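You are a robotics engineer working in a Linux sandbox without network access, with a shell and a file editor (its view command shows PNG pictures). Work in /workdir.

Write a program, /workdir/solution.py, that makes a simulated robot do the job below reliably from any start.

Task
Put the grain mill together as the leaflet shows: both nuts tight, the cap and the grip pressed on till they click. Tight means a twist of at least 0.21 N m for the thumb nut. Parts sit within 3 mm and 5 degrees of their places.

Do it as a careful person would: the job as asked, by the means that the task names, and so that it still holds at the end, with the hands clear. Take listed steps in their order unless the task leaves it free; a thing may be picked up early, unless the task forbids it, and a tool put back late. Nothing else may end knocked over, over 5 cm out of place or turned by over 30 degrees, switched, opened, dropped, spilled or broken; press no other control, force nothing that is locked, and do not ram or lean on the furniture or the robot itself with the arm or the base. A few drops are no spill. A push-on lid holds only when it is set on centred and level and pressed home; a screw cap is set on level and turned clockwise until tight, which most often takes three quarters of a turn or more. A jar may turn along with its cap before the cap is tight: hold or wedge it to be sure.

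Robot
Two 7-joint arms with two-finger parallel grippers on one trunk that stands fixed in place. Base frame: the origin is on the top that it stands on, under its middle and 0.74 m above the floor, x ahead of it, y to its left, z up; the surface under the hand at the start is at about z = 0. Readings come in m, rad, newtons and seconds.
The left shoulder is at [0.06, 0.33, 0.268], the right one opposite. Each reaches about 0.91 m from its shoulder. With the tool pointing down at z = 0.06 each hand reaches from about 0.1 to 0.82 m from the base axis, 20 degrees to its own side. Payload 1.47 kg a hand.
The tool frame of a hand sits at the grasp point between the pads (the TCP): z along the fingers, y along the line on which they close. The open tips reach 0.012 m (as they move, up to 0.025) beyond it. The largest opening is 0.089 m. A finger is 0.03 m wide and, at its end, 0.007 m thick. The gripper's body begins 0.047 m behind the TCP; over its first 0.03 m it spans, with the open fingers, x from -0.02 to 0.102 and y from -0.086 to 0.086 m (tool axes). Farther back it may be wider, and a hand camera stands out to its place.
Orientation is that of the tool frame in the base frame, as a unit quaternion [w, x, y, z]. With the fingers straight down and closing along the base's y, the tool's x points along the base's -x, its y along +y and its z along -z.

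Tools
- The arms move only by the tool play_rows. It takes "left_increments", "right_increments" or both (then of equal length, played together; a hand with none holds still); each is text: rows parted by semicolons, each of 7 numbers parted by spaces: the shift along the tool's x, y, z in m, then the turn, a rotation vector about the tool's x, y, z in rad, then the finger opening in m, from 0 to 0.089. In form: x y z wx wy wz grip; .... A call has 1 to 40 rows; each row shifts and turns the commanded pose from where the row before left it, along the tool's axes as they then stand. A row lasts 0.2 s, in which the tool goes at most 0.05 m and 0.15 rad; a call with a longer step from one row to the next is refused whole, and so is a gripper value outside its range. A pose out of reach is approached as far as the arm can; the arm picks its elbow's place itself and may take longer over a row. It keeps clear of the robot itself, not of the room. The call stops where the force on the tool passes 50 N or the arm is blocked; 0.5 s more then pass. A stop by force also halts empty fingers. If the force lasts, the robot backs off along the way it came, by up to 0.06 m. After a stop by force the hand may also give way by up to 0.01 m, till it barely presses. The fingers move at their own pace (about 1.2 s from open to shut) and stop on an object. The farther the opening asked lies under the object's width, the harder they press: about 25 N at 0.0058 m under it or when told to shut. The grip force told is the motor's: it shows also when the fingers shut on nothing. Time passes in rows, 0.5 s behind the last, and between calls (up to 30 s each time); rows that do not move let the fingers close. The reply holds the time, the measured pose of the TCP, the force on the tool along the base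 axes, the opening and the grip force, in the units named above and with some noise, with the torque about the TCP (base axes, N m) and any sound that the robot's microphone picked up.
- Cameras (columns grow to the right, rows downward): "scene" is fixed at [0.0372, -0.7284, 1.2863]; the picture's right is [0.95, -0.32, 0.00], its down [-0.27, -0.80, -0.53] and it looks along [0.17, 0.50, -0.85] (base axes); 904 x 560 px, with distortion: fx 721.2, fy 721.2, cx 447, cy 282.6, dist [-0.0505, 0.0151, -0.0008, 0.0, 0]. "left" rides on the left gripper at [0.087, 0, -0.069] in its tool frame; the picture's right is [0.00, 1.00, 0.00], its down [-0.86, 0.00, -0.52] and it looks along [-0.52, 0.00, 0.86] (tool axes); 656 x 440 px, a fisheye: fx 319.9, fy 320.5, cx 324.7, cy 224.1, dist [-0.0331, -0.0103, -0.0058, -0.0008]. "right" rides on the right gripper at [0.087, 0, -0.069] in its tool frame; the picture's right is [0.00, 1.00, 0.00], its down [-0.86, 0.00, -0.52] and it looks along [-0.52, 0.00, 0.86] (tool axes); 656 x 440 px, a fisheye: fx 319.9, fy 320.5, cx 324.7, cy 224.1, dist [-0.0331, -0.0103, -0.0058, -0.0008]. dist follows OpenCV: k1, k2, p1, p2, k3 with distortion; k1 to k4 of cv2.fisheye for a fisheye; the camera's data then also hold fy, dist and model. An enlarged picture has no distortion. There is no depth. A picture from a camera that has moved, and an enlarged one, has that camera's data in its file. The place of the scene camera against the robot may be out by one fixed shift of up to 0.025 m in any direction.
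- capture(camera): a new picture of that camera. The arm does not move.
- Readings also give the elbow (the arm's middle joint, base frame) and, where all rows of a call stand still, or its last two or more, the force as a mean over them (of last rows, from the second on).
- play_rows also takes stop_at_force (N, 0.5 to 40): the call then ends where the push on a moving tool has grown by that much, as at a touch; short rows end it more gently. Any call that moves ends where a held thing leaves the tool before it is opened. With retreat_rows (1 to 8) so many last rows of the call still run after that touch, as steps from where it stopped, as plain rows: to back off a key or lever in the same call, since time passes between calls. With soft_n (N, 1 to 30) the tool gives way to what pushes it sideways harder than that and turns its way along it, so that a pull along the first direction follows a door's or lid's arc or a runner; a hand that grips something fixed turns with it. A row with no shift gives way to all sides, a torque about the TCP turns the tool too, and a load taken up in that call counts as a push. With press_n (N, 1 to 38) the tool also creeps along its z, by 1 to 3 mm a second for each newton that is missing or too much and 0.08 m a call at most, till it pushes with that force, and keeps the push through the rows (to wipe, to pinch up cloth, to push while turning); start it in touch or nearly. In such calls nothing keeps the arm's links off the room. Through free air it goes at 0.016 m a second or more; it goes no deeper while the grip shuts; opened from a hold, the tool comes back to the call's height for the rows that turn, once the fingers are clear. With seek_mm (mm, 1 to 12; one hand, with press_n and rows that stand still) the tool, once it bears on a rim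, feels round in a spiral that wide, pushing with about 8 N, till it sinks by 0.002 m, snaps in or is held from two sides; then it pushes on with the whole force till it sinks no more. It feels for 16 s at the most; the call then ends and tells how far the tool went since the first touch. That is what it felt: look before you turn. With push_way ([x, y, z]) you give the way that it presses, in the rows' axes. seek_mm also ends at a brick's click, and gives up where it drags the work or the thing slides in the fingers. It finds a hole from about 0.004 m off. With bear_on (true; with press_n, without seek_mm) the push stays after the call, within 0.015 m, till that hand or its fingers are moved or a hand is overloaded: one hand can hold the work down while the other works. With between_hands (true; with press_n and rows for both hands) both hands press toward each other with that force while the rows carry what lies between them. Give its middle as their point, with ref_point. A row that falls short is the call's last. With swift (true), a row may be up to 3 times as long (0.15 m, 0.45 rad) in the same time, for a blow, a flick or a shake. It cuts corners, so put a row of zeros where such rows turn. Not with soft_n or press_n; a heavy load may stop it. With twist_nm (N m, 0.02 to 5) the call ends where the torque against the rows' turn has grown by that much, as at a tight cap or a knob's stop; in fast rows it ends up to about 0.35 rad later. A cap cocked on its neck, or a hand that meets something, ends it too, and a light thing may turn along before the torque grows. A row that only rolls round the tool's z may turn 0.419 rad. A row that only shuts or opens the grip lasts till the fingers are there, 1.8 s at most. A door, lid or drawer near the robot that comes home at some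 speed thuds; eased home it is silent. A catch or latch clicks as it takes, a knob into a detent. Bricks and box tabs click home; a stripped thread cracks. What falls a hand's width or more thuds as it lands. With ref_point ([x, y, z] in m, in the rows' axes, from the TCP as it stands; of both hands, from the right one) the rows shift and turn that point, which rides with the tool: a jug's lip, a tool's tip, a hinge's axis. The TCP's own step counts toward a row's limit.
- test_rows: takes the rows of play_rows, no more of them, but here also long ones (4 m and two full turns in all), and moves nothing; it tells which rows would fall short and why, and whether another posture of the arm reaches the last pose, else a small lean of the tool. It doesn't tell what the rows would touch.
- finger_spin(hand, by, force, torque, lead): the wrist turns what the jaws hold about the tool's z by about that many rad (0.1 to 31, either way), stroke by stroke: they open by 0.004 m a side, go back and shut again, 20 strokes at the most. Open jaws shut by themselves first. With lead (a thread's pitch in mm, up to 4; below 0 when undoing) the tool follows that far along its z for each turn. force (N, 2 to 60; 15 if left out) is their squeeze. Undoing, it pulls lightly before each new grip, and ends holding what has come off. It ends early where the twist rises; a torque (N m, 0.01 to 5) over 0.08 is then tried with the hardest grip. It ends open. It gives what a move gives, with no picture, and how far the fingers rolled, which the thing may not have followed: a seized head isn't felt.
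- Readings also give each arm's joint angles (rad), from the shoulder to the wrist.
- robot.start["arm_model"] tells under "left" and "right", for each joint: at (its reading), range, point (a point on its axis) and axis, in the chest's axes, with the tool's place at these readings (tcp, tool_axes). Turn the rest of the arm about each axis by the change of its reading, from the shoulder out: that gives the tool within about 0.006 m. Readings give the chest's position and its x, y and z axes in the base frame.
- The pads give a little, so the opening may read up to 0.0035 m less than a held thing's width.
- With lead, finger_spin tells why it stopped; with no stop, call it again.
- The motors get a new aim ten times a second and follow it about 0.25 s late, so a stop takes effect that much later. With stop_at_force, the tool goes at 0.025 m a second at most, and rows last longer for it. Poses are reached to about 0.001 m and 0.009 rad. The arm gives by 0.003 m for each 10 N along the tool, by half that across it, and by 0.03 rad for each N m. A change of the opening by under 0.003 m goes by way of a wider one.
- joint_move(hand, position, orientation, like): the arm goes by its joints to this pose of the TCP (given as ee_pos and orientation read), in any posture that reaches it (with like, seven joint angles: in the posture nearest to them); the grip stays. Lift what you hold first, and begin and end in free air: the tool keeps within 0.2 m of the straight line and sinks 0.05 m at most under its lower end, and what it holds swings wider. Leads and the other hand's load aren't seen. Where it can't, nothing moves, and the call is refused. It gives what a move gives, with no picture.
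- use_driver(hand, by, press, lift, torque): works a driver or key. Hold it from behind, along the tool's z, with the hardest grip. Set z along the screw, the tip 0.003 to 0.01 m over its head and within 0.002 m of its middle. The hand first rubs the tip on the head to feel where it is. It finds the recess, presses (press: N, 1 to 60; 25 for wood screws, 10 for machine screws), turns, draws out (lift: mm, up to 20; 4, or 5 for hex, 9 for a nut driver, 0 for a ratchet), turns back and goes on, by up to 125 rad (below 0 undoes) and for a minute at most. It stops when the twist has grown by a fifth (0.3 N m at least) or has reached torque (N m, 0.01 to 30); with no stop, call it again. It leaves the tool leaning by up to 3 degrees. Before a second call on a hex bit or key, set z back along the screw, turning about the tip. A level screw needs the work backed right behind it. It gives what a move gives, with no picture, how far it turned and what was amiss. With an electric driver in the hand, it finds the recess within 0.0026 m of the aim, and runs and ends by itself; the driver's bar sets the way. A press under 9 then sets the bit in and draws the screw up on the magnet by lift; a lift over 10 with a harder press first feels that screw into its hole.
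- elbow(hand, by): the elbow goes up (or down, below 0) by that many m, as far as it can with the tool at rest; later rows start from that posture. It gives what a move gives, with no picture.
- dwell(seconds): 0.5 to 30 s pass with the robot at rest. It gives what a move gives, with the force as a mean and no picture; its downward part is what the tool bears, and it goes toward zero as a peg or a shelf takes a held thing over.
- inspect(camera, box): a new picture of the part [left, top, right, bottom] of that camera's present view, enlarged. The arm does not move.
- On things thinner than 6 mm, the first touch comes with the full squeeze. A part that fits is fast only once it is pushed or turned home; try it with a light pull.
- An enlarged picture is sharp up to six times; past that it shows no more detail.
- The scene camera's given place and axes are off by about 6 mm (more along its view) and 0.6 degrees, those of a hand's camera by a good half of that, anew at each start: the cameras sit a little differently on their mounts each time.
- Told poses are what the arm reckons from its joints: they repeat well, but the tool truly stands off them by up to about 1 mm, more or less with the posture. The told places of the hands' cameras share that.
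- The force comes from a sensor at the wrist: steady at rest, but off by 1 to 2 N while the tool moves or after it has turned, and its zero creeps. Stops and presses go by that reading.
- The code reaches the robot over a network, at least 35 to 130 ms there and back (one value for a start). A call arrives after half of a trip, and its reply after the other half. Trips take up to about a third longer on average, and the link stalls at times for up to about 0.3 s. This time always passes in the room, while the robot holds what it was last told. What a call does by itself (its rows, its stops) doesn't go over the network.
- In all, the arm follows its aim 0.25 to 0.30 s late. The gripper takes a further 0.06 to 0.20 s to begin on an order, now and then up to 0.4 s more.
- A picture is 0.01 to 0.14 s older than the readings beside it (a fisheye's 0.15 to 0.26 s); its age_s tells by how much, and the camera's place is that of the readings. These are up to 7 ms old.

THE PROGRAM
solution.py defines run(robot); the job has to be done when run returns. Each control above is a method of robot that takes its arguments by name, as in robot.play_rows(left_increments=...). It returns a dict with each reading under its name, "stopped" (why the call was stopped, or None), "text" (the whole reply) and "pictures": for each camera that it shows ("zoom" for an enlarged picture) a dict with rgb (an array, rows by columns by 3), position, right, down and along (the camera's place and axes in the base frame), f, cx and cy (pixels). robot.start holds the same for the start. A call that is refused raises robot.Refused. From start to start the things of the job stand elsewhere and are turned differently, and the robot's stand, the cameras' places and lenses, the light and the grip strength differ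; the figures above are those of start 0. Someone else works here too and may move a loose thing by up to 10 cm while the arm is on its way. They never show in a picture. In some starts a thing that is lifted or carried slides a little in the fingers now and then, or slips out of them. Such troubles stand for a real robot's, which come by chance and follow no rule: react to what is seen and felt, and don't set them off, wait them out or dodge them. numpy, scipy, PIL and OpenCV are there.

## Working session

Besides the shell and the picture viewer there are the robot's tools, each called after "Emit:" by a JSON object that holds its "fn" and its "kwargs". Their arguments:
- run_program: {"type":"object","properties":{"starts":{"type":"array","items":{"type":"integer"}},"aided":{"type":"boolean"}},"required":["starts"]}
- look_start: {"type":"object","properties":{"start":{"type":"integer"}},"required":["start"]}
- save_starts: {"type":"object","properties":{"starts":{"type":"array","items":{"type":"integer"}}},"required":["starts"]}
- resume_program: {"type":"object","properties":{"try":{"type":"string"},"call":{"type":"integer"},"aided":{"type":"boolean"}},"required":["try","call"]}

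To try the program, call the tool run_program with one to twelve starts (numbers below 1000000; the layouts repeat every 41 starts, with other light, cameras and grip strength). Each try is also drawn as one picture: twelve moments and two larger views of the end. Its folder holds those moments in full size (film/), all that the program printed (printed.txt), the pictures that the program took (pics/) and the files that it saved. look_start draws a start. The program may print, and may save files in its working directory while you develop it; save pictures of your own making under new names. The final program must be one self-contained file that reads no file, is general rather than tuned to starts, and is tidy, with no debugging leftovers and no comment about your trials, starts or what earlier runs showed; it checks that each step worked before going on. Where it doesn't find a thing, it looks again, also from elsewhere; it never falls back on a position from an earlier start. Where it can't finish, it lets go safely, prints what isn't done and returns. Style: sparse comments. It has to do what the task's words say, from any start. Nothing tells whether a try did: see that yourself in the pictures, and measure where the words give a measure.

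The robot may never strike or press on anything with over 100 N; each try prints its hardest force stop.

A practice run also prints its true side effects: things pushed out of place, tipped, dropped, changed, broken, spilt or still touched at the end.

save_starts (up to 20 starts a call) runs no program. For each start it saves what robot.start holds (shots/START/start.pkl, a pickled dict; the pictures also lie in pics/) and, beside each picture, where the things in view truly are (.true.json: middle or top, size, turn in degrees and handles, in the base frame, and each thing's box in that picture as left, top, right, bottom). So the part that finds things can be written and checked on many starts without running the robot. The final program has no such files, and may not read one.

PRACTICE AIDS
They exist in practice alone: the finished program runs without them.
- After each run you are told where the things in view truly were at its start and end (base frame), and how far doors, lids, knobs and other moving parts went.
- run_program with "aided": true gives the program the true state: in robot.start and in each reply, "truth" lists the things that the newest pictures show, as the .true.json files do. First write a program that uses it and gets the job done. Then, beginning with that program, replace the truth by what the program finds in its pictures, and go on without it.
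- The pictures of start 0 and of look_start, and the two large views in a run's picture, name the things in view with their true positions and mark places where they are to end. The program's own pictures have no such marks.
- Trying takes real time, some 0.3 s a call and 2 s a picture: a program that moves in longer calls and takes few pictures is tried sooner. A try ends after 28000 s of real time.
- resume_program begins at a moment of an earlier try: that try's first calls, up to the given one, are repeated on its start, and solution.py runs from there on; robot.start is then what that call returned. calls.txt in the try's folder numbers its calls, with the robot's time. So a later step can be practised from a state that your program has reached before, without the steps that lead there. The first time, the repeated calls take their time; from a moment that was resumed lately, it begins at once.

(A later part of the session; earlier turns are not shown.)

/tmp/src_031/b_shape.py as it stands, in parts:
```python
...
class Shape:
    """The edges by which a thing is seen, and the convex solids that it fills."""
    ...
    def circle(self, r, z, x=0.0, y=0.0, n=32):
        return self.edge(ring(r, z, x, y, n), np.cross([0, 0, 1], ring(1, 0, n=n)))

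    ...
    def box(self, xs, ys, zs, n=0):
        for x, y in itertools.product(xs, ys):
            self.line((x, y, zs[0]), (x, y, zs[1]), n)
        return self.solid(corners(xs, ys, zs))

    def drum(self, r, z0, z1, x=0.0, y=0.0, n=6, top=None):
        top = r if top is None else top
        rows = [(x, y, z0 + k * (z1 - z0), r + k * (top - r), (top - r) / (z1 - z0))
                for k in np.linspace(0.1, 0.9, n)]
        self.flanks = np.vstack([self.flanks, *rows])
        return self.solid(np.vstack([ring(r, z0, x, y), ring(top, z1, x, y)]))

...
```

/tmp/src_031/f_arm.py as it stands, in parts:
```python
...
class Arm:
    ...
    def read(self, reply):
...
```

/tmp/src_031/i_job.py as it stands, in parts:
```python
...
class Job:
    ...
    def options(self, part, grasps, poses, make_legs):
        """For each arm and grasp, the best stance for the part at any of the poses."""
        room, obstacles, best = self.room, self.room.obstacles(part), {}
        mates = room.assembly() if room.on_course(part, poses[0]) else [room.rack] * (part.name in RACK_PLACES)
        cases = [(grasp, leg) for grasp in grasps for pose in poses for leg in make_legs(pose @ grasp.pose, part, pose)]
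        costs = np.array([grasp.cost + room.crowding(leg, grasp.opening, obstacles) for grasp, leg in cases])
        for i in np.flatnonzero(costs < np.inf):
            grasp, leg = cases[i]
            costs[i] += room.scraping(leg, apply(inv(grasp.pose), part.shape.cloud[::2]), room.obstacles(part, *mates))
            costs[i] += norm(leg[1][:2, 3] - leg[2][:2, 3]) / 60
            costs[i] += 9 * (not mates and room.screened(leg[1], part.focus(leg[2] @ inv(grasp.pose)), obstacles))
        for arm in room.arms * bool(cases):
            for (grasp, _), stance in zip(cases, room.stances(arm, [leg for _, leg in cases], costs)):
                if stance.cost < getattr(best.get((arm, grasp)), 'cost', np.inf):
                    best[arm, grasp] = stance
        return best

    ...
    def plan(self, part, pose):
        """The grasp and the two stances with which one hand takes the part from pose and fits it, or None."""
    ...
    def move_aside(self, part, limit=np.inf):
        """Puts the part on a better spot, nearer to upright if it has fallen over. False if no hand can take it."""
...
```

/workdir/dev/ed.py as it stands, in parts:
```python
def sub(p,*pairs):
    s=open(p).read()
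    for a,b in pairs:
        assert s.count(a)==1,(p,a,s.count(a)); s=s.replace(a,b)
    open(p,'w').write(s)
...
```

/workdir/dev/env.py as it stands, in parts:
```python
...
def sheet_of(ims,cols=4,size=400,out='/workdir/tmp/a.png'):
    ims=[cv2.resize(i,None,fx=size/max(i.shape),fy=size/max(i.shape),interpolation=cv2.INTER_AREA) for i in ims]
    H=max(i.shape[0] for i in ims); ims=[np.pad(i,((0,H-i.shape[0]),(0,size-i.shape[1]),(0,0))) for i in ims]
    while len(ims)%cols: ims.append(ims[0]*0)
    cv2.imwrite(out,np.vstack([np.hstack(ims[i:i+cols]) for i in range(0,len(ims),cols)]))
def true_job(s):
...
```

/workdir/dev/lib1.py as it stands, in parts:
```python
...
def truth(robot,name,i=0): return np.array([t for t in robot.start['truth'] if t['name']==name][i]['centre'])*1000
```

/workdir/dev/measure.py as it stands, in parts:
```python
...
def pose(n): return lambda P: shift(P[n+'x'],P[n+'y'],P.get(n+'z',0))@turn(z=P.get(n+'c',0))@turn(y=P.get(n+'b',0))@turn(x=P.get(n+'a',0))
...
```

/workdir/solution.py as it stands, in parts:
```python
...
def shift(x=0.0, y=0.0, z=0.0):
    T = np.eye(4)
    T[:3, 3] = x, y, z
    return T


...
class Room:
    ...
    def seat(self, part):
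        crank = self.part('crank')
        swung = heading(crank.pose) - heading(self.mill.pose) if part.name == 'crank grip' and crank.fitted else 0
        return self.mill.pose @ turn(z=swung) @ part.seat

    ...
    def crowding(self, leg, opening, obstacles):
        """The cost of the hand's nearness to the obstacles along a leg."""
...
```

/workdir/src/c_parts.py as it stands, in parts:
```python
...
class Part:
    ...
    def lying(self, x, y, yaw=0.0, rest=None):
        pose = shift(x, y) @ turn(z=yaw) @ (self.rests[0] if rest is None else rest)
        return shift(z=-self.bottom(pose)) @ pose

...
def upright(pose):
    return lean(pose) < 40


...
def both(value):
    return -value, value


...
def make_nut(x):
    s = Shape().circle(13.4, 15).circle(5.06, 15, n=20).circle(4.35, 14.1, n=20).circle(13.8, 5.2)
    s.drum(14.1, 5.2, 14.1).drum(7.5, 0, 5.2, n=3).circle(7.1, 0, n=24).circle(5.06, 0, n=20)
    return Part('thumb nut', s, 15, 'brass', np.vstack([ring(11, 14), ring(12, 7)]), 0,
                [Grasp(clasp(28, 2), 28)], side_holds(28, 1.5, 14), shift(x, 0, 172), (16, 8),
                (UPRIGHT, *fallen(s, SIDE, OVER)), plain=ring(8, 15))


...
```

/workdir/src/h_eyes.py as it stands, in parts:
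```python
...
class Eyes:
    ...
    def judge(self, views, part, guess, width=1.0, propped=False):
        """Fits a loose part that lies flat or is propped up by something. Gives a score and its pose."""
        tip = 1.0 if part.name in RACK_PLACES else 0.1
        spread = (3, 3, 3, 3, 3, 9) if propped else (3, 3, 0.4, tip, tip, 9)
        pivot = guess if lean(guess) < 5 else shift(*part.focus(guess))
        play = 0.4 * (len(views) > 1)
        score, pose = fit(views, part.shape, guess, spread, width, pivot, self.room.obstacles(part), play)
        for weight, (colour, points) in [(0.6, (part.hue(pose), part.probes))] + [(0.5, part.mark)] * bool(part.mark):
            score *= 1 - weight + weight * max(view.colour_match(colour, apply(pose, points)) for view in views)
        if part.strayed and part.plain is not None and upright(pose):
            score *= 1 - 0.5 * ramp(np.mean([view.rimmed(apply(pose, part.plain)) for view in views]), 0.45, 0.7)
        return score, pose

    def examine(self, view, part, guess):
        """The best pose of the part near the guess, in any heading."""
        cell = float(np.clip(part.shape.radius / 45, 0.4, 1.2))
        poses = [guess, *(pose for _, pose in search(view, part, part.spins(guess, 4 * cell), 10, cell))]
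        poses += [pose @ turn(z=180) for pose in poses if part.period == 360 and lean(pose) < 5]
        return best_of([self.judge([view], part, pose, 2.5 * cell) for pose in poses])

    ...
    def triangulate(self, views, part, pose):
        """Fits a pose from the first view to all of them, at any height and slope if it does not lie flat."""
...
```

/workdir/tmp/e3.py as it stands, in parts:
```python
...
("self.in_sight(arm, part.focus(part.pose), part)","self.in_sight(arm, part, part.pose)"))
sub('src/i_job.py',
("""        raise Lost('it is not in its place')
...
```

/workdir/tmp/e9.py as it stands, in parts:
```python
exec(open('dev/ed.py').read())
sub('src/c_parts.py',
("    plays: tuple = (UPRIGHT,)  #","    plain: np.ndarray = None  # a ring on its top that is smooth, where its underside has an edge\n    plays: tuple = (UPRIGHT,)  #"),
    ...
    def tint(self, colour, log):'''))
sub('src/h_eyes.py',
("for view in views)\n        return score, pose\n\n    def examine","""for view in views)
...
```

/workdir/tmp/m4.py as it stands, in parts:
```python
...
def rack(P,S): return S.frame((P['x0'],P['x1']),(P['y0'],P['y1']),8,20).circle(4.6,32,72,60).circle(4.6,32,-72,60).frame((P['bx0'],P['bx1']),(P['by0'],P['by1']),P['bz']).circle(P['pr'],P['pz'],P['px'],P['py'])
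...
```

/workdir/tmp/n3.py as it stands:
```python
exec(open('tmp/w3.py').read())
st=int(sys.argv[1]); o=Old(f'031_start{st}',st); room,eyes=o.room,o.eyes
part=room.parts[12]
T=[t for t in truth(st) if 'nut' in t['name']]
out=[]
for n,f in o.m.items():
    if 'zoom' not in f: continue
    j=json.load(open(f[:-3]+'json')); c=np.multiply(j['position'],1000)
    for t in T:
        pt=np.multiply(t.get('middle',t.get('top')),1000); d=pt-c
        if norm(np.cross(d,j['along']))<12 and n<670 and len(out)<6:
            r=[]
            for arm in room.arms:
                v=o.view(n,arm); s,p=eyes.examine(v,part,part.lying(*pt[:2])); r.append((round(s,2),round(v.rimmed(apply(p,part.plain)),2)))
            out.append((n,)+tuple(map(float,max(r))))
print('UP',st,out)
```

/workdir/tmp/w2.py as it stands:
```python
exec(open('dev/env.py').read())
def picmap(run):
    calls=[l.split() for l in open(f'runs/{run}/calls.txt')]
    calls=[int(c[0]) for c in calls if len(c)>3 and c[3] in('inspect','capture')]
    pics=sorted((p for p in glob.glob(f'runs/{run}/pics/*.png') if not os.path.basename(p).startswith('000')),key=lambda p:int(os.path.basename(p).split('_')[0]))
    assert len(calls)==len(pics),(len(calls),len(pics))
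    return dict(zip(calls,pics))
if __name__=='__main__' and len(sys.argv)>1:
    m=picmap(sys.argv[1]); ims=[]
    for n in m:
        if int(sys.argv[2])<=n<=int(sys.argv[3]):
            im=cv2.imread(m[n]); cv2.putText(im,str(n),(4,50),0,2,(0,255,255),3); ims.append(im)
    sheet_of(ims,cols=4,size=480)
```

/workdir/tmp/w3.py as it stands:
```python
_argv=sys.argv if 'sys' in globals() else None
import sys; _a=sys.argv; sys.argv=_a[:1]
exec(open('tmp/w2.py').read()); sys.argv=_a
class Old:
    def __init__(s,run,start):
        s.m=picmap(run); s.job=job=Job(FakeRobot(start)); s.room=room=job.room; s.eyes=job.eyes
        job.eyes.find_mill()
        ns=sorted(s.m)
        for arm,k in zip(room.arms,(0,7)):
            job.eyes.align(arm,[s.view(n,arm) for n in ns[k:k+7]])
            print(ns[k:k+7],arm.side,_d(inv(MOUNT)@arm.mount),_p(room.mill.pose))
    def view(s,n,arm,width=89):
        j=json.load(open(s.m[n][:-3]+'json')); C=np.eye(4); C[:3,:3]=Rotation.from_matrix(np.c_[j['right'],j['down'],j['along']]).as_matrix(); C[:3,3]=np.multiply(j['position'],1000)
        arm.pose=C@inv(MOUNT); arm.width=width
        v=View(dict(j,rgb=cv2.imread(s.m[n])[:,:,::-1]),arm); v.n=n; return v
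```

```bash
cd /workdir; python3 - <<'E'
exec(open('dev/env.py').read())
print([t for t in truth(38) if 'nut' in t['name']][0])
E
cat > tmp/n4.py <<'E'
exec(open('tmp/w3.py').read())
o=Old('031_start38',38); room,eyes=o.room,o.eyes
for p in room.parts: p.pose=None
vs=[o.view(n,room.arms[int(k)]) for n,k in zip((708,713,715),sys.argv[1])]
r=[]
for var in range(4):
    part=make_nut(72); part.strayed=True
    s = Shape().circle(13.4, 15).circle(5.06, 15, n=20).circle(4.35, 14.1, n=20).circle(13.8, 5.2)
    s.drum(14.1, 5.2, 14.1).drum(7.5, 0, 5.2, n=3).circle(7.1, 0, n=24).circle(5.06, 0, n=20)
    if var&1: s.box((12,13),both(0.5),(14,15))
    if var&2: s.circle(13.4,5)
    part.shape=s
    sc,p=eyes.examine(vs[0],part,part.lying(312,-47,rest=part.rests[2])); r.append((round(sc,2),round(eyes.triangulate(vs,part,p)[0],2)))
print(sys.argv[1],np.array(r).tolist())
E
python3 - <<'E'
import re
s=open('/workdir/tmp/n3.py').read()
s=s.replace("pt=np.multiply(t.get('middle',t.get('top')),1000)","pt=np.multiply([v for k,v in t.items() if isinstance(v,list) and len(v)==3 and 'size' not in k][0],1000)")
open('/workdir/tmp/n3.py','w').write(s)
E
for c in 001 011 101 110; do (python3 tmp/n4.py $c | tail -1) & done; for s in 38 34 40; do (timeout 40 python3 tmp/n3.py $s 2>&1| tail -1) & done; wait; sed -n 1,60p src/b_shape.py
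```

```text
{'name': 'thumb nut', 'centre': [0.251, -0.107, 0.008], 'size': [0.028, 0.028, 0.015], 'yaw': 12.0, 'tilt': 0, 'foot_top_z': [0.0, 0.015], 'box': [405, 414, 424, 431]}
UP 34 []
UP 40 []
110 [[0.63, 0.43], [0.64, 0.39], [0.68, 0.42], [0.71, 0.43]]
011 [[0.69, 0.5], [0.68, 0.57], [0.65, 0.54], [0.67, 0.6]]
UP 38 [(54, 0.0, 0.0), (55, 0.0, 0.0), (56, 0.74, 0.72), (57, 0.0, 0.0), (556, 0.89, 0.28), (653, 0.87, 0.32)]
101 [[0.63, 0.43], [0.64, 0.45], [0.68, 0.43], [0.71, 0.46]]
001 [[0.69, 0.53], [0.68, 0.52], [0.65, 0.5], [0.67, 0.5]]
# ---------------------------------------------------------------- shapes

def ring(r, z, x=0.0, y=0.0, n=16):
    a = (np.arange(n) + 0.5) * 2 * np.pi / n
    return np.c_[x + r * np.cos(a), y + r * np.sin(a), np.full(n, z)]


def corners(xs, ys, zs):
    return np.array(list(itertools.product(xs, ys, zs)), float)


class Shape:
    """The edges by which a thing is seen, and the convex solids that it fills."""

    def __init__(self):
        self.points, self.tangents = np.zeros((0, 3)), np.zeros((0, 3))
        self.flanks = np.zeros((0, 5))
        self.bulges = 0  # so many of the first points show only from above, as the outline
        self.solids, self.facets, self.hull = [], [], np.zeros((0, 3))

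    def edge(self, points, tangents):
        self.points = np.vstack([self.points, points])
        self.tangents = np.vstack([self.tangents, unit(np.broadcast_to(tangents, points.shape))])
        return self

    def line(self, a, b, n=8):
        a, b = np.array(a, float), np.array(b, float)
        return self.edge(a + np.linspace(0.12, 0.88, n)[:, None] * (b - a), b - a)

    def circle(self, r, z, x=0.0, y=0.0, n=32):
        return self.edge(ring(r, z, x, y, n), np.cross([0, 0, 1], ring(1, 0, n=n)))

    def frame(self, xs, ys, z, n=8):
        for x, y in zip(xs, ys):
            self.line((x, ys[0], z), (x, ys[1], z), n).line((xs[0], y, z), (xs[1], y, z), n)
        return self

    def solid(self, points):
        convex = ConvexHull(points)
        self.solids.append(np.unique(convex.equations.round(5), axis=0))
        self.facets.extend(points[convex.simplices])
        self.hull = np.vstack([self.hull, points])
        self.low, self.high = self.hull.min(0), self.hull.max(0)
        self.middle = (self.low + self.high) / 2
        self.radius = norm(self.hull - self.middle, axis=1).max()
        return self

    def box(self, xs, ys, zs, n=0):
        for x, y in itertools.product(xs, ys):
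            self.line((x, y, zs[0]), (x, y, zs[1]), n)
        return self.solid(corners(xs, ys, zs))

    def drum(self, r, z0, z1, x=0.0, y=0.0, n=6, top=None):
        top = r if top is None else top
        rows = [(x, y, z0 + k * (z1 - z0), r + k * (top - r), (top - r) / (z1 - z0))
                for k in np.linspace(0.1, 0.9, n)]
        self.flanks = np.vstack([self.flanks, *rows])
        return self.solid(np.vstack([ring(r, z0, x, y), ring(top, z1, x, y)]))

    def outline(self, eye):
```

```bash
cd /workdir; cat > tmp/e10.py <<'E'
exec(open('dev/ed.py').read())
sub('src/c_parts.py',
(".circle(7.1, 0, n=24).circle(5.06, 0, n=20)\n",".circle(7.1, 0, n=24).circle(5.06, 0, n=20)\n    s.circle(13.4, 5).box((12, 13), both(0.5), (14, 15))\n"))
sub('src/h_eyes.py',("if part.strayed and part.plain is not None","if len(views) > 1 and part.plain is not None"))
sub('src/i_job.py',
("        for arm in room.arms * bool(cases):","            if not upright(poses[0]):  # the fingers might close on a neighbour too\n                costs[i] += 20 * (room.crowding(leg[-1:], round(grasp.width), obstacles) == np.inf)\n        for arm in room.arms * bool(cases):"))
E
python3 tmp/e10.py; ./build.sh; awk 'length>120' solution.py; diff /tmp/solution_031.py solution.py
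cat > tmp/n5.py <<'E'
exec(open('dev/env.py').read())
import sys,time
job=true_job(34); room=job.room; k=int(sys.argv[1])
for p in room.parts[:8]: p.pose,p.fitted=room.seat(p),True
job.pick=lambda part,g,s: print('pick',part.name,g.pose[:3,3].round(),round(g.width),round(s.cost,1))
def sd(st): print('down',st.leg[-1][:3,3].round())
job.set_down=sd
t=time.time()
if k<2:
    p=room.parts[8]; p.strayed=True
    p.pose=(room.rack.pose@shift(-40.5,-47,8) if k else shift(300,-330))@p.lying(0,0,0,p.rests[1])
elif k==2:
    p=room.parts[12]; p.strayed=True; p.pose=p.lying(300,-330,0,p.rests[2])
else:
    p=room.parts[12]; print(job.plan(p,p.pose)[1].cost); p.strayed=True; p.pose=p.lying(300,-330,170,p.rests[1])
print(k,job.move_aside(p),round(time.time()-t,1))
E
for k in 0 1 2 3; do (timeout 45 python3 tmp/n5.py $k 2>&1 | tail -4) & done; (timeout 40 python3 tmp/n3.py 38 | tail -1) & wait
```

```text
2149 solution.py
243a244
>     plain: np.ndarray = None  # a ring on its top that is smooth, where its underside has an edge
498c499
<                 (UPRIGHT, *fallen(s, SIDE)), hues=('', 'steel'))
---
>                 (UPRIGHT, *fallen(s, SIDE)), [(0, 0, 45), (0, 0, 68), (0, 0, 24)], ('', 'steel'))
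512a514
>     s.circle(13.4, 5).box((12, 13), both(0.5), (14, 15))
515c517
<                 (UPRIGHT, *fallen(s, SIDE, OVER)))
---
>                 (UPRIGHT, *fallen(s, SIDE, OVER)), plain=ring(8, 15))
614a617,622
>     def rimmed(self, points):
>         """How much of a ring of points runs along an edge, 0 to 1."""
>         uv = self.pixels(points)
>         spokes = uv - uv.mean(0)
>         return float(self.steps(uv, unit(spokes), int(0.22 * norm(spokes, axis=1).mean()))[1].max(1).mean())
> 
1381a1390,1391
>         if len(views) > 1 and part.plain is not None and upright(pose):
>             score *= 1 - 0.5 * ramp(np.mean([view.rimmed(apply(pose, part.plain)) for view in views]), 0.45, 0.7)
1674a1685,1686
>             if not upright(poses[0]):  # the fingers might close on a neighbour too
>                 costs[i] += 20 * (room.crowding(leg[-1:], round(grasp.width), obstacles) == np.inf)
UP 38 [(54, 0.0, 0.0), (55, 0.0, 0.0), (56, 0.71, 0.69), (57, 0.0, 0.0), (556, 0.89, 0.28), (653, 0.87, 0.32)]
pick pillar [-22.   0.  33.] 18 10.6
down [222. -70.  33.]
1 True 17.6
pick pillar [-22.   0.  33.] 18 21.5
down [222. -70.  33.]
0 True 19.6
4.826174614966171
pick thumb nut [-16.   0.   3.] 28 20.9
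down [ 449. -353.   30.]
3 True 24.2
pick thumb nut [-12.   0. -13.] 28 8.5
down [216. -84.  29.]
2 True 30.0
```

Emit:
{"fn": "run_program", "kwargs": {"starts": [102,103,104,105,106,107,108,109,110,111], "aided": false}}

```text
start 102: the program ran to its end; ended at 1513 s after 861 calls; force stops 0; side effects: none; picture: runs/033_start102/film.png
truly, at the start (base frame, m): meal drawer middle [0.572, 0.068, 0.019], turned -93.0 degrees; bearing bush middle [0.368, 0.275, 0.012], turned -2.0 degrees; bed stone middle [0.232, 0.203, 0.009], turned -33.0 degrees; spindle middle [0.397, -0.322, 0.09], turned -91.0 degrees; runner stone middle [0.107, 0.007, 0.01], turned 110.0 degrees; feed worm middle [0.271, -0.242, 0.011], turned 74.0 degrees; stone case middle [0.382, 0.151, 0.027], turned 122.0 degrees; grain hopper middle [0.589, 0.245, 0.023], turned -47.0 degrees; bridge bar middle [0.456, -0.408, 0.026], turned -91.0 degrees; pillar middle [0.396, -0.407, 0.053], turned -91.0 degrees; pillar middle [0.395, -0.482, 0.053], turned -91.0 degrees; crank middle [0.129, -0.138, 0.015], turned 153.0 degrees; thumb nut middle [0.525, -0.449, 0.008], turned 45.0 degrees; thumb nut middle [0.254, -0.315, 0.008], turned -51.0 degrees; spindle cap middle [0.437, -0.226, 0.008], turned 101.0 degrees; crank grip middle [0.138, -0.501, 0.025], turned 36.0 degrees
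truly, at the end (base frame, m): meal drawer middle [0.342, -0.114, 0.027], turned -90.0 degrees; bearing bush middle [0.358, -0.115, 0.062], turned -25.0 degrees; spindle middle [0.358, -0.114, 0.13], turned -90.0 degrees; runner stone middle [0.358, -0.115, 0.091], turned 0.0 degrees; feed worm middle [0.357, -0.114, 0.112], turned 90.0 degrees; stone case middle [0.358, -0.116, 0.089], turned -90.0 degrees; grain hopper middle [0.359, -0.115, 0.131], turned -114.0 degrees; bridge bar middle [0.358, -0.114, 0.166], turned 90.0 degrees; pillar middle [0.358, -0.186, 0.115], turned -164.0 degrees; crank middle [0.358, -0.153, 0.193], turned -90.0 degrees; thumb nut middle [0.358, -0.187, 0.179], turned 88.0 degrees; thumb nut middle [0.358, -0.043, 0.179], turned -26.0 degrees; spindle cap middle [0.358, -0.115, 0.208], turned -114.0 degrees; crank grip middle [0.358, -0.191, 0.221], turned 61.0 degrees; peg board middle [0.396, -0.407, 0.017], turned -91.0 degrees

start 103: the program ran to its end; ended at 1465 s after 864 calls; force stops 0; side effects: none; picture: runs/033_start103/film.png
truly, at the start (base frame, m): meal drawer middle [0.359, 0.151, 0.019], turned -135.0 degrees; bearing bush middle [0.222, 0.298, 0.012], turned -65.0 degrees; bed stone middle [0.232, 0.107, 0.009], turned -92.0 degrees; spindle middle [0.427, -0.259, 0.09], turned -91.0 degrees; runner stone middle [0.139, 0.072, 0.01], turned 131.0 degrees; feed worm middle [0.532, 0.027, 0.011], turned 54.0 degrees; stone case middle [0.355, 0.347, 0.027], turned 30.0 degrees; grain hopper middle [0.595, 0.148, 0.023], turned 38.0 degrees; bridge bar middle [0.486, -0.345, 0.026], turned -91.0 degrees; pillar middle [0.426, -0.344, 0.053], turned -91.0 degrees; pillar middle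 [0.424, -0.419, 0.053], turned -91.0 degrees; crank middle [0.249, -0.411, 0.015], turned -18.0 degrees; thumb nut middle [0.192, -0.157, 0.008], turned -129.0 degrees; thumb nut middle [0.278, -0.292, 0.008], turned 105.0 degrees; spindle cap middle [0.513, -0.08, 0.008], turned -17.0 degrees; crank grip middle [0.166, -0.046, 0.025], turned -47.0 degrees
truly, at the end (base frame, m): meal drawer middle [0.342, -0.065, 0.027], turned -90.0 degrees; spindle middle [0.358, -0.064, 0.13], turned -90.0 degrees; runner stone middle [0.359, -0.064, 0.091], turned -1.0 degrees; feed worm middle [0.358, -0.064, 0.112], turned 90.0 degrees; stone case middle [0.358, -0.065, 0.089], turned -90.0 degrees; grain hopper middle [0.358, -0.066, 0.131], turned -98.0 degrees; bridge bar middle [0.358, -0.064, 0.166], turned 90.0 degrees; pillar middle [0.358, 0.007, 0.115], turned -2.0 degrees; pillar middle [0.358, -0.137, 0.115], turned 15.0 degrees; crank middle [0.358, -0.102, 0.193], turned -90.0 degrees; thumb nut middle [0.358, 0.007, 0.179], turned 116.0 degrees; thumb nut middle [0.358, -0.137, 0.179], turned 51.0 degrees; spindle cap middle [0.359, -0.064, 0.208], turned 44.0 degrees; crank grip middle [0.358, -0.141, 0.221], turned -14.0 degrees

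start 104: the program ran to its end; ended at 1347 s after 774 calls; force stops 0; side effects: none; picture: runs/033_start104/film.png
truly, at the start (base frame, m): meal drawer middle [0.413, 0.112, 0.019], turned -42.0 degrees; bearing bush middle [0.133, -0.103, 0.012], turned -146.0 degrees; bed stone middle [0.188, 0.252, 0.009], turned 68.0 degrees; spindle middle [0.437, -0.351, 0.09], turned -101.0 degrees; runner stone middle [0.227, 0.076, 0.01], turned 15.0 degrees; feed worm middle [0.528, 0.153, 0.011], turned 178.0 degrees; stone case middle [0.459, 0.342, 0.027], turned -1.0 degrees; grain hopper middle [0.673, 0.177, 0.023], turned 0.0 degrees; bridge bar middle [0.48, -0.446, 0.026], turned -101.0 degrees; pillar middle [0.421, -0.435, 0.053], turned -101.0 degrees; pillar middle [0.407, -0.509, 0.053], turned -101.0 degrees; crank middle [0.175, -0.195, 0.015], turned -81.0 degrees; thumb nut middle [0.175, -0.336, 0.008], turned -80.0 degrees; thumb nut middle [0.511, -0.157, 0.008], turned -159.0 degrees; spindle cap middle [0.163, -0.279, 0.008], turned -150.0 degrees; crank grip middle [0.277, -0.267, 0.025], turned 17.0 degrees
truly, at the end (base frame, m): meal drawer middle [0.342, -0.115, 0.027], turned -90.0 degrees; bed stone middle [0.358, -0.115, 0.071], turned 90.0 degrees; spindle middle [0.358, -0.114, 0.13], turned -87.0 degrees; runner stone middle [0.357, -0.115, 0.091], turned -177.0 degrees; feed worm middle [0.357, -0.114, 0.112], turned 93.0 degrees; stone case middle [0.358, -0.116, 0.089], turned -90.0 degrees; grain hopper middle [0.358, -0.116, 0.131], turned -30.0 degrees; bridge bar middle [0.358, -0.114, 0.166], turned 90.0 degrees; pillar middle [0.358, -0.042, 0.115], turned -1.0 degrees; pillar middle [0.358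, -0.187, 0.115], turned 12.0 degrees; crank middle [0.36, -0.152, 0.193], turned -87.0 degrees; thumb nut middle [0.358, -0.043, 0.179], turned -102.0 degrees; thumb nut middle [0.358, -0.187, 0.179], turned -172.0 degrees; spindle cap middle [0.358, -0.114, 0.208], turned 96.0 degrees; crank grip middle [0.362, -0.191, 0.221], turned 7.0 degrees; peg board middle [0.421, -0.435, 0.017], turned -101.0 degrees

start 105: the program ran to its end; ended at 2737 s after 1329 calls; force stops 1, the hardest at 50 N; side effects: none; picture: runs/033_start105/film.png
truly, at the start (base frame, m): meal drawer middle [0.566, 0.174, 0.019], turned -14.0 degrees; bearing bush middle [0.179, 0.057, 0.012], turned 82.0 degrees; bed stone middle [0.114, 0.134, 0.009], turned 97.0 degrees; spindle middle [0.392, -0.252, 0.09], turned -81.0 degrees; runner stone middle [0.384, 0.16, 0.01], turned 68.0 degrees; feed worm middle [0.579, -0.021, 0.011], turned 178.0 degrees; stone case middle [0.358, 0.34, 0.027], turned 104.0 degrees; grain hopper middle [0.52, 0.388, 0.023], turned 77.0 degrees; bridge bar middle [0.464, -0.327, 0.026], turned -81.0 degrees; pillar middle [0.405, -0.336, 0.053], turned -81.0 degrees; pillar middle [0.416, -0.41, 0.053], turned -81.0 degrees; crank middle [0.489, -0.099, 0.015], turned 71.0 degrees; thumb nut middle [0.507, 0.0, 0.008], turned -165.0 degrees; thumb nut middle [0.427, -0.128, 0.008], turned -53.0 degrees; spindle cap middle [0.138, -0.38, 0.008], turned -137.0 degrees; crank grip middle [0.185, -0.209, 0.025], turned 27.0 degrees
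truly, at the end (base frame, m): meal drawer middle [0.342, -0.015, 0.027], turned -90.0 degrees; spindle middle [0.358, -0.015, 0.13], turned 0.0 degrees; runner stone middle [0.358, -0.015, 0.091], turned 180.0 degrees; feed worm middle [0.358, -0.016, 0.112], turned -90.0 degrees; stone case middle [0.359, -0.015, 0.089], turned -90.0 degrees; grain hopper middle [0.359, -0.015, 0.131], turned 24.0 degrees; bridge bar middle [0.359, -0.016, 0.166], turned 90.0 degrees; pillar middle [0.359, 0.057, 0.115], turned 13.0 degrees; pillar middle [0.358, -0.087, 0.115], turned -172.0 degrees; crank middle [0.358, -0.053, 0.193], turned -90.0 degrees; thumb nut middle [0.358, 0.057, 0.179], turned 159.0 degrees; thumb nut middle [0.358, -0.087, 0.179], turned 18.0 degrees; spindle cap middle [0.358, -0.015, 0.208], turned 53.0 degrees; crank grip middle [0.268, -0.053, 0.032], turned -84.0 degrees
Stopped (crank grip: it was not found). Not fitted: crank grip

start 106: the program ran to its end; ended at 1396 s after 808 calls; force stops 0; side effects: none; picture: runs/033_start106/film.png
truly, at the start (base frame, m): meal drawer middle [0.48, 0.05, 0.019], turned 19.0 degrees; bearing bush middle [0.652, 0.119, 0.012], turned 162.0 degrees; bed stone middle [0.138, 0.0, 0.009], turned 5.0 degrees; spindle middle [0.382, -0.278, 0.09], turned -95.0 degrees; runner stone middle [0.304, 0.112, 0.01], turned 9.0 degrees; feed worm middle [0.194, -0.111, 0.011], turned -76.0 degrees; stone case middle [0.289, 0.297, 0.027], turned -140.0 degrees; grain hopper middle [0.495, 0.301, 0.023], turned 168.0 degrees; bridge bar middle [0.434, -0.368, 0.026], turned -95.0 degrees; pillar middle [0.375, -0.362, 0.053], turned -95.0 degrees; pillar middle [0.368, -0.437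, 0.053], turned -95.0 degrees; crank middle [0.315, -0.341, 0.023], turned 49.0 degrees; thumb nut middle [0.49, -0.183, 0.008], turned -45.0 degrees; thumb nut middle [0.494, -0.066, 0.008], turned 72.0 degrees; spindle cap middle [0.467, -0.538, 0.008], turned -98.0 degrees; crank grip middle [0.214, -0.185, 0.025], turned -52.0 degrees
truly, at the end (base frame, m): meal drawer middle [0.342, -0.064, 0.027], turned -90.0 degrees; bearing bush middle [0.358, -0.065, 0.062], turned 30.0 degrees; bed stone middle [0.358, -0.064, 0.071], turned 90.0 degrees; spindle middle [0.358, -0.065, 0.13], turned -89.0 degrees; runner stone middle [0.359, -0.065, 0.091], turned -179.0 degrees; feed worm middle [0.358, -0.065, 0.112], turned 1.0 degrees; stone case middle [0.358, -0.066, 0.089], turned 90.0 degrees; grain hopper middle [0.358, -0.066, 0.131], turned 126.0 degrees; bridge bar middle [0.358, -0.065, 0.166], turned 90.0 degrees; pillar middle [0.358, 0.006, 0.115], turned 0.0 degrees; pillar middle [0.358, -0.136, 0.115], turned -164.0 degrees; crank middle [0.358, -0.104, 0.193], turned -89.0 degrees; thumb nut middle [0.358, -0.137, 0.179], turned -64.0 degrees; thumb nut middle [0.358, 0.007, 0.179], turned 51.0 degrees; spindle cap middle [0.358, -0.066, 0.208], turned 29.0 degrees; crank grip middle [0.358, -0.143, 0.221], turned -142.0 degrees

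start 107: the program ran to its end; ended at 1332 s after 780 calls; force stops 0; side effects: none; picture: runs/033_start107/film.png
truly, at the start (base frame, m): meal drawer middle [0.44, 0.186, 0.019], turned 134.0 degrees; bearing bush middle [0.209, -0.099, 0.012], turned -20.0 degrees; bed stone middle [0.289, 0.098, 0.009], turned -52.0 degrees; spindle middle [0.408, -0.27, 0.09], turned -90.0 degrees; runner stone middle [0.471, 0.034, 0.01], turned -74.0 degrees; feed worm middle [0.576, 0.155, 0.011], turned -74.0 degrees; stone case middle [0.321, 0.386, 0.027], turned 161.0 degrees; grain hopper middle [0.67, 0.22, 0.023], turned 0.0 degrees; bridge bar middle [0.468, -0.355, 0.026], turned -90.0 degrees; pillar middle [0.408, -0.355, 0.053], turned -90.0 degrees; pillar middle [0.408, -0.43, 0.053], turned -90.0 degrees; crank middle [0.388, -0.224, 0.018], turned -159.0 degrees; thumb nut middle [0.481, -0.158, 0.008], turned -118.0 degrees; thumb nut middle [0.172, -0.366, 0.008], turned 102.0 degrees; spindle cap middle [0.226, -0.306, 0.008], turned 125.0 degrees; crank grip middle [0.367, -0.535, 0.025], turned -127.0 degrees
truly, at the end (base frame, m): meal drawer middle [0.342, -0.064, 0.027], turned -90.0 degrees; bearing bush middle [0.358, -0.064, 0.062], turned -46.0 degrees; bed stone middle [0.358, -0.065, 0.071], turned -90.0 degrees; spindle middle [0.358, -0.064, 0.13], turned -90.0 degrees; runner stone middle [0.359, -0.064, 0.091], turned 90.0 degrees; feed worm middle [0.358, -0.064, 0.112], turned -90.0 degrees; stone case middle [0.358, -0.064, 0.089], turned 90.0 degrees; grain hopper middle [0.357, -0.064, 0.131], turned 17.0 degrees; bridge bar middle [0.359, -0.065, 0.166], turned 90.0 degrees; pillar middle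 [0.359, 0.006, 0.115], turned -1.0 degrees; pillar middle [0.358, -0.137, 0.115], turned -167.0 degrees; crank middle [0.358, -0.102, 0.193], turned -91.0 degrees; thumb nut middle [0.358, -0.137, 0.179], turned -135.0 degrees; thumb nut middle [0.358, 0.007, 0.179], turned -167.0 degrees; spindle cap middle [0.358, -0.064, 0.208], turned -87.0 degrees; crank grip middle [0.358, -0.141, 0.221], turned -71.0 degrees

start 108: the program ran to its end; ended at 1412 s after 848 calls; force stops 0; side effects: none; picture: runs/033_start108/film.png
truly, at the start (base frame, m): meal drawer middle [0.528, 0.328, 0.019], turned -87.0 degrees; bearing bush middle [0.381, 0.313, 0.012], turned -169.0 degrees; bed stone middle [0.306, 0.517, 0.009], turned 121.0 degrees; spindle middle [0.432, -0.092, 0.09], turned -97.0 degrees; runner stone middle [0.148, 0.164, 0.01], turned -69.0 degrees; feed worm middle [0.481, 0.216, 0.011], turned -67.0 degrees; stone case middle [0.409, 0.518, 0.027], turned -90.0 degrees; grain hopper middle [0.675, 0.482, 0.023], turned -147.0 degrees; bridge bar middle [0.481, -0.184, 0.026], turned -97.0 degrees; pillar middle [0.421, -0.177, 0.053], turned -97.0 degrees; pillar middle [0.412, -0.251, 0.053], turned -97.0 degrees; crank middle [0.389, -0.001, 0.015], turned 4.0 degrees; thumb nut middle [0.24, 0.196, 0.008], turned -165.0 degrees; thumb nut middle [0.102, -0.108, 0.008], turned 168.0 degrees; spindle cap middle [0.285, -0.09, 0.008], turned -16.0 degrees; crank grip middle [0.157, -0.256, 0.025], turned 155.0 degrees
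truly, at the end (base frame, m): meal drawer middle [0.342, 0.134, 0.027], turned -90.0 degrees; bearing bush middle [0.358, 0.135, 0.062], turned 176.0 degrees; bed stone middle [0.358, 0.135, 0.071], turned 90.0 degrees; spindle middle [0.358, 0.136, 0.13], turned 2.0 degrees; runner stone middle [0.358, 0.136, 0.091], turned -88.0 degrees; feed worm middle [0.358, 0.136, 0.112], turned -88.0 degrees; stone case middle [0.357, 0.134, 0.089], turned -90.0 degrees; grain hopper middle [0.357, 0.134, 0.131], turned -98.0 degrees; bridge bar middle [0.359, 0.136, 0.166], turned -90.0 degrees; pillar middle [0.359, 0.207, 0.115], turned -16.0 degrees; pillar middle [0.358, 0.063, 0.115], turned -16.0 degrees; crank middle [0.359, 0.098, 0.193], turned -88.0 degrees; thumb nut middle [0.358, 0.063, 0.179], turned -129.0 degrees; thumb nut middle [0.358, 0.207, 0.179], turned 66.0 degrees; spindle cap middle [0.358, 0.135, 0.208], turned 21.0 degrees; crank grip middle [0.361, 0.059, 0.221], turned 154.0 degrees

start 109: the program ran to its end; ended at 1388 s after 781 calls; force stops 0; side effects: none; picture: runs/033_start109/film.png
truly, at the start (base frame, m): meal drawer middle [0.412, 0.168, 0.019], turned -33.0 degrees; bearing bush middle [0.263, 0.177, 0.012], turned -120.0 degrees; bed stone middle [0.386, 0.023, 0.009], turned 10.0 degrees; spindle middle [0.343, -0.264, 0.09], turned -92.0 degrees; runner stone middle [0.084, 0.197, 0.01], turned -133.0 degrees; feed worm middle [0.109, 0.005, 0.011], turned 11.0 degrees; stone case middle [0.225, 0.36, 0.027], turned -90.0 degrees; grain hopper middle [0.39, 0.383, 0.023], turned -64.0 degrees; bridge bar middle [0.4, -0.352, 0.026], turned -92.0 degrees; pillar middle [0.34, -0.349, 0.053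], turned -92.0 degrees; pillar middle [0.337, -0.424, 0.053], turned -92.0 degrees; crank middle [0.293, -0.542, 0.015], turned 40.0 degrees; thumb nut middle [0.079, -0.09, 0.008], turned -53.0 degrees; thumb nut middle [0.216, -0.241, 0.008], turned -106.0 degrees; spindle cap middle [0.191, -0.353, 0.008], turned -100.0 degrees; crank grip middle [0.134, -0.094, 0.025], turned 132.0 degrees
truly, at the end (base frame, m): meal drawer middle [0.242, -0.064, 0.027], turned -90.0 degrees; bearing bush middle [0.258, -0.065, 0.062], turned 170.0 degrees; bed stone middle [0.258, -0.065, 0.071], turned -90.0 degrees; spindle middle [0.258, -0.064, 0.13], turned -1.0 degrees; runner stone middle [0.258, -0.064, 0.091], turned -92.0 degrees; feed worm middle [0.258, -0.064, 0.112], turned 176.0 degrees; stone case middle [0.257, -0.065, 0.089], turned 90.0 degrees; grain hopper middle [0.256, -0.065, 0.131], turned -3.0 degrees; bridge bar middle [0.258, -0.064, 0.166], turned 90.0 degrees; pillar middle [0.258, 0.006, 0.115], turned -13.0 degrees; pillar middle [0.258, -0.136, 0.115], turned -165.0 degrees; crank middle [0.257, -0.102, 0.193], turned -91.0 degrees; thumb nut middle [0.258, -0.137, 0.179], turned -8.0 degrees; thumb nut middle [0.258, 0.007, 0.179], turned -7.0 degrees; spindle cap middle [0.258, -0.064, 0.208], turned 96.0 degrees; crank grip middle [0.257, -0.141, 0.221], turned 47.0 degrees

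start 110: the program ran to its end; ended at 1674 s after 1015 calls; force stops 0; side effects: none; picture: runs/033_start110/film.png
truly, at the start (base frame, m): meal drawer middle [0.665, 0.076, 0.019], turned 96.0 degrees; bearing bush middle [0.458, -0.037, 0.012], turned -42.0 degrees; bed stone middle [0.186, 0.116, 0.009], turned -25.0 degrees; spindle middle [0.36, -0.252, 0.09], turned -90.0 degrees; runner stone middle [0.137, -0.088, 0.01], turned 20.0 degrees; feed worm middle [0.215, -0.149, 0.011], turned 165.0 degrees; stone case middle [0.642, 0.263, 0.027], turned 58.0 degrees; grain hopper middle [0.361, 0.36, 0.023], turned -3.0 degrees; bridge bar middle [0.42, -0.336, 0.026], turned -90.0 degrees; pillar middle [0.361, -0.337, 0.053], turned -90.0 degrees; pillar middle [0.361, -0.412, 0.053], turned -90.0 degrees; crank middle [0.206, -0.321, 0.015], turned -28.0 degrees; thumb nut middle [0.475, 0.018, 0.008], turned 150.0 degrees; thumb nut middle [0.507, -0.165, 0.008], turned -120.0 degrees; spindle cap middle [0.524, -0.349, 0.008], turned 18.0 degrees; crank grip middle [0.179, -0.206, 0.025], turned 77.0 degrees
truly, at the end (base frame, m): meal drawer middle [0.342, -0.065, 0.027], turned -90.0 degrees; bed stone middle [0.358, -0.065, 0.071], turned 90.0 degrees; spindle middle [0.357, -0.065, 0.13], turned -87.0 degrees; runner stone middle [0.357, -0.065, 0.091], turned -177.0 degrees; feed worm middle [0.357, -0.065, 0.112], turned -87.0 degrees; grain hopper middle [0.361, 0.36, 0.023], turned -3.0 degrees; bridge bar middle [0.42, -0.336, 0.026], turned -89.0 degrees; pillar middle [0.36, -0.337, 0.053], turned -89.0 degrees; pillar middle [0.361, -0.412, 0.053], turned -89.0 degrees; crank middle [0.206, -0.321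, 0.015], turned -28.0 degrees; thumb nut middle [0.475, 0.018, 0.008], turned 150.0 degrees; thumb nut middle [0.507, -0.165, 0.008], turned -120.0 degrees; spindle cap middle [0.524, -0.349, 0.008], turned 18.0 degrees; crank grip middle [0.179, -0.206, 0.025], turned 77.0 degrees
Stopped (stone case: it was not found). Not fitted: stone case, grain hopper, pillar, pillar, bridge bar, thumb nut, thumb nut, crank, spindle cap, crank grip

start 111: the program ran to its end; ended at 1111 s after 674 calls; force stops 0; side effects: none; picture: runs/033_start111/film.png
truly, at the start (base frame, m): meal drawer middle [0.586, 0.07, 0.019], turned 82.0 degrees; bearing bush middle [0.4, 0.088, 0.012], turned 19.0 degrees; bed stone middle [0.263, 0.109, 0.009], turned 87.0 degrees; spindle middle [0.332, -0.247, 0.09], turned -91.0 degrees; runner stone middle [0.172, 0.112, 0.01], turned 94.0 degrees; feed worm middle [0.203, -0.095, 0.011], turned 170.0 degrees; stone case middle [0.325, 0.356, 0.027], turned -83.0 degrees; grain hopper middle [0.554, 0.327, 0.023], turned 126.0 degrees; bridge bar middle [0.39, -0.333, 0.026], turned -91.0 degrees; pillar middle [0.33, -0.332, 0.053], turned -91.0 degrees; pillar middle [0.328, -0.407, 0.053], turned -91.0 degrees; crank middle [0.475, -0.113, 0.015], turned 62.0 degrees; thumb nut middle [0.462, 0.074, 0.008], turned 68.0 degrees; thumb nut middle [0.133, -0.45, 0.008], turned 63.0 degrees; spindle cap middle [0.466, -0.253, 0.008], turned -161.0 degrees; crank grip middle [0.155, -0.146, 0.025], turned 20.0 degrees
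truly, at the end (base frame, m): meal drawer middle [0.342, -0.066, 0.027], turned -90.0 degrees; bearing bush middle [0.358, -0.065, 0.062], turned 60.0 degrees; bed stone middle [0.358, -0.064, 0.071], turned 90.0 degrees; runner stone middle [0.358, -0.065, 0.091], turned 1.0 degrees; feed worm middle [0.358, -0.064, 0.112], turned 1.0 degrees; stone case middle [0.358, -0.066, 0.089], turned 90.0 degrees; grain hopper middle [0.358, -0.066, 0.131], turned 74.0 degrees; bridge bar middle [0.359, -0.064, 0.166], turned -90.0 degrees; pillar middle [0.357, 0.007, 0.115], turned 0.0 degrees; pillar middle [0.358, -0.137, 0.115], turned -165.0 degrees; crank middle [0.359, -0.102, 0.193], turned -89.0 degrees; thumb nut middle [0.358, 0.007, 0.179], turned 0.0 degrees; thumb nut middle [0.358, -0.137, 0.179], turned 171.0 degrees; spindle cap middle [0.358, -0.065, 0.208], turned -77.0 degrees; crank grip middle [0.36, -0.141, 0.221], turned -91.0 degrees
```

View /workdir/runs/033_start110/film.png

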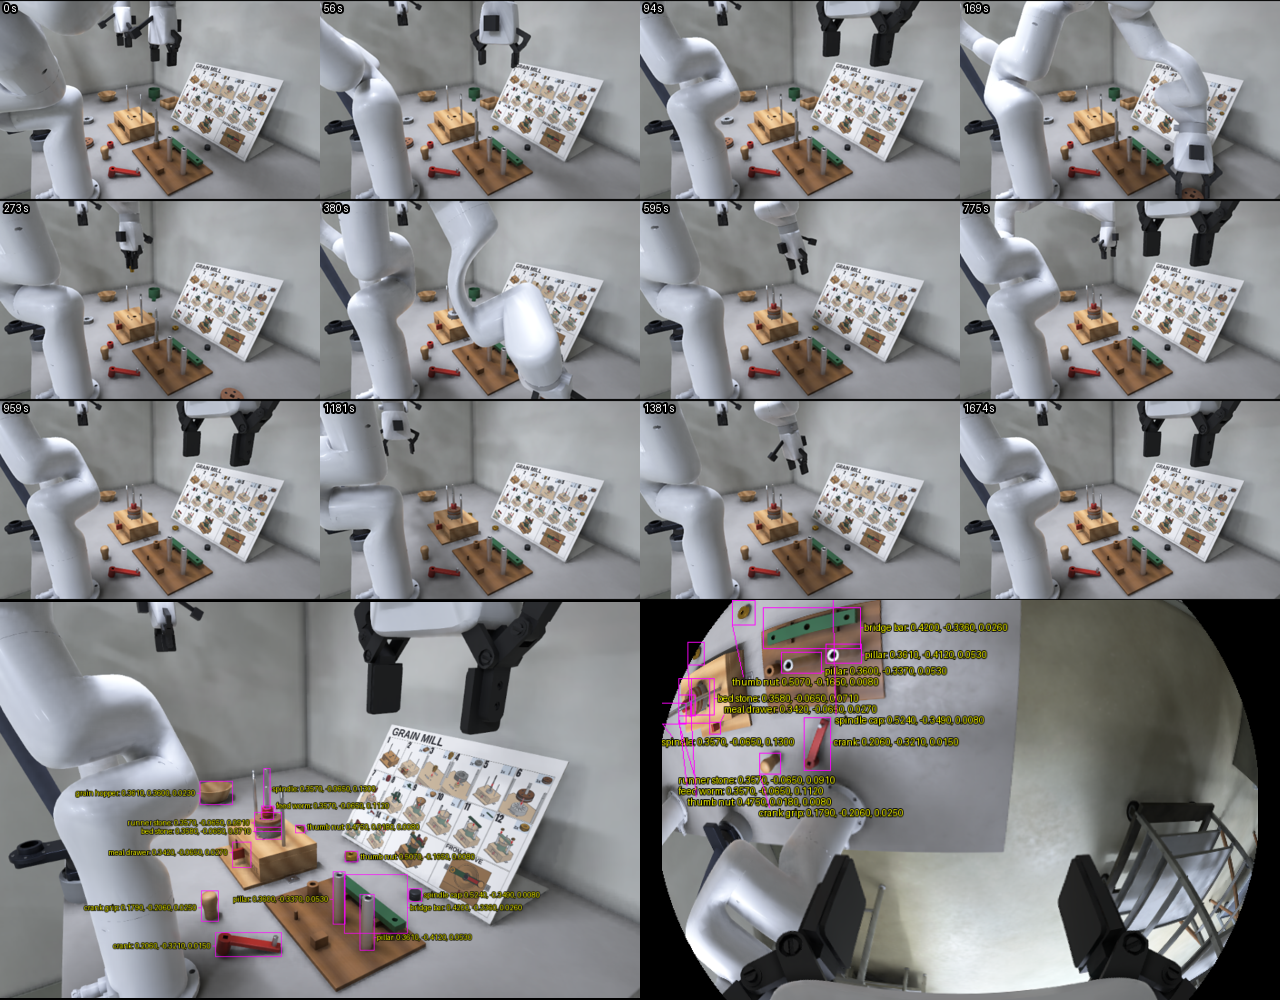

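View /workdir/runs/033_start105/film.png

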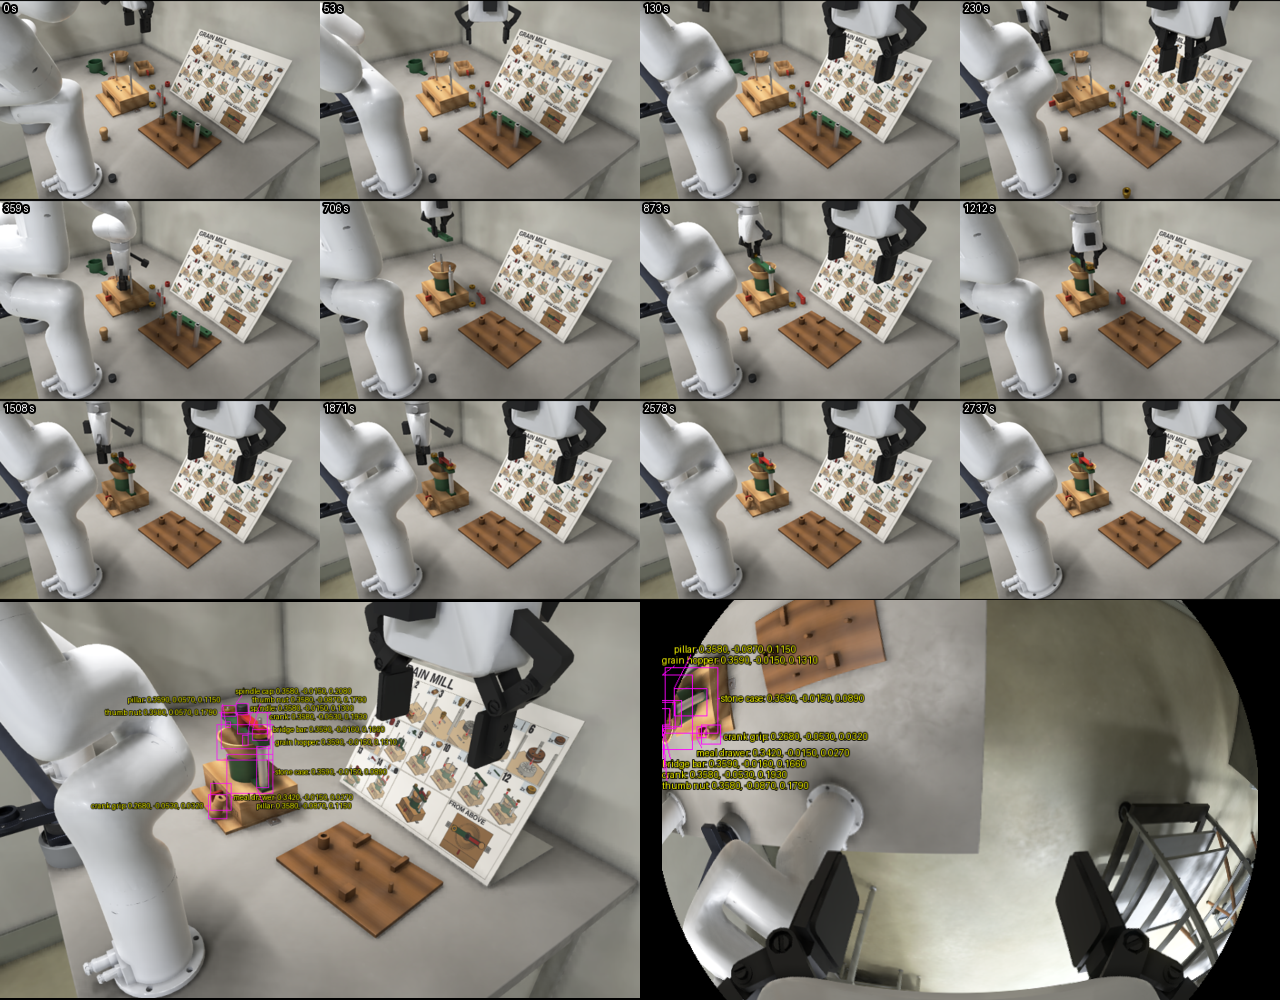

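```bash
cd /workdir; for s in 102 103 104 105 106 107 108 109 110 111; do echo "$s captures: $(grep -c capture runs/033_start$s/calls.txt) at $(grep capture runs/033_start$s/calls.txt | awk '{printf "%d ", $2}' | cut -c1-110)"; grep -i -E "stop|left the|slip" runs/033_start$s/calls.txt | head -4; done; grep -n -E "open\(|truth|imread|pickle" solution.py
```

```text
102 captures: 10 at 52 71 84 94 102 119 131 138 436 656 
103 captures: 11 at 51 77 94 110 121 124 266 379 461 784 812 
104 captures: 11 at 53 73 87 96 104 116 129 136 139 144 560 
105 captures: 31 at 52 76 89 107 118 124 130 134 1439 1596 1644 1772 1829 1926 1929 1938 1944 1955 1973 1989 2122 2148 2270 2314 2
106 captures: 8 at 49 72 87 93 103 107 295 504 
107 captures: 6 at 50 76 94 103 112 118 
108 captures: 8 at 52 72 93 103 117 123 126 130 
109 captures: 6 at 52 79 93 101 110 114 
110 captures: 186 at 51 79 96 105 115 118 488 494 503 512 520 526 537 543 550 554 558 565 569 575 584 588 593 599 608 612 619 624 6
111 captures: 8 at 49 70 86 93 103 106 110 114 
```

```bash
cd /workdir; cat > tmp/n6.py <<'E'
exec(open('tmp/w3.py').read())
m=picmap('033_start110')
T={int(l.split()[0]):(float(l.split()[1]),l.split()[3]) for l in open('runs/033_start110/calls.txt') if l.split() and l.split()[0].isdigit() and len(l.split())>3}
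ns=[n for n in m if T[n][0]<488][-3:]+[n for n in m if T[n][1]=='capture' and T[n][0]>=488][:9]
ims=[]
for n in ns:
    im=cv2.imread(m[n]); cv2.putText(im,str(int(T[n][0])),(4,50),0,2,(0,255,255),3); ims.append(im)
sheet_of(ims,cols=4,size=420)
E
timeout 30 python3 tmp/n6.py
```

```text
(no output)
```

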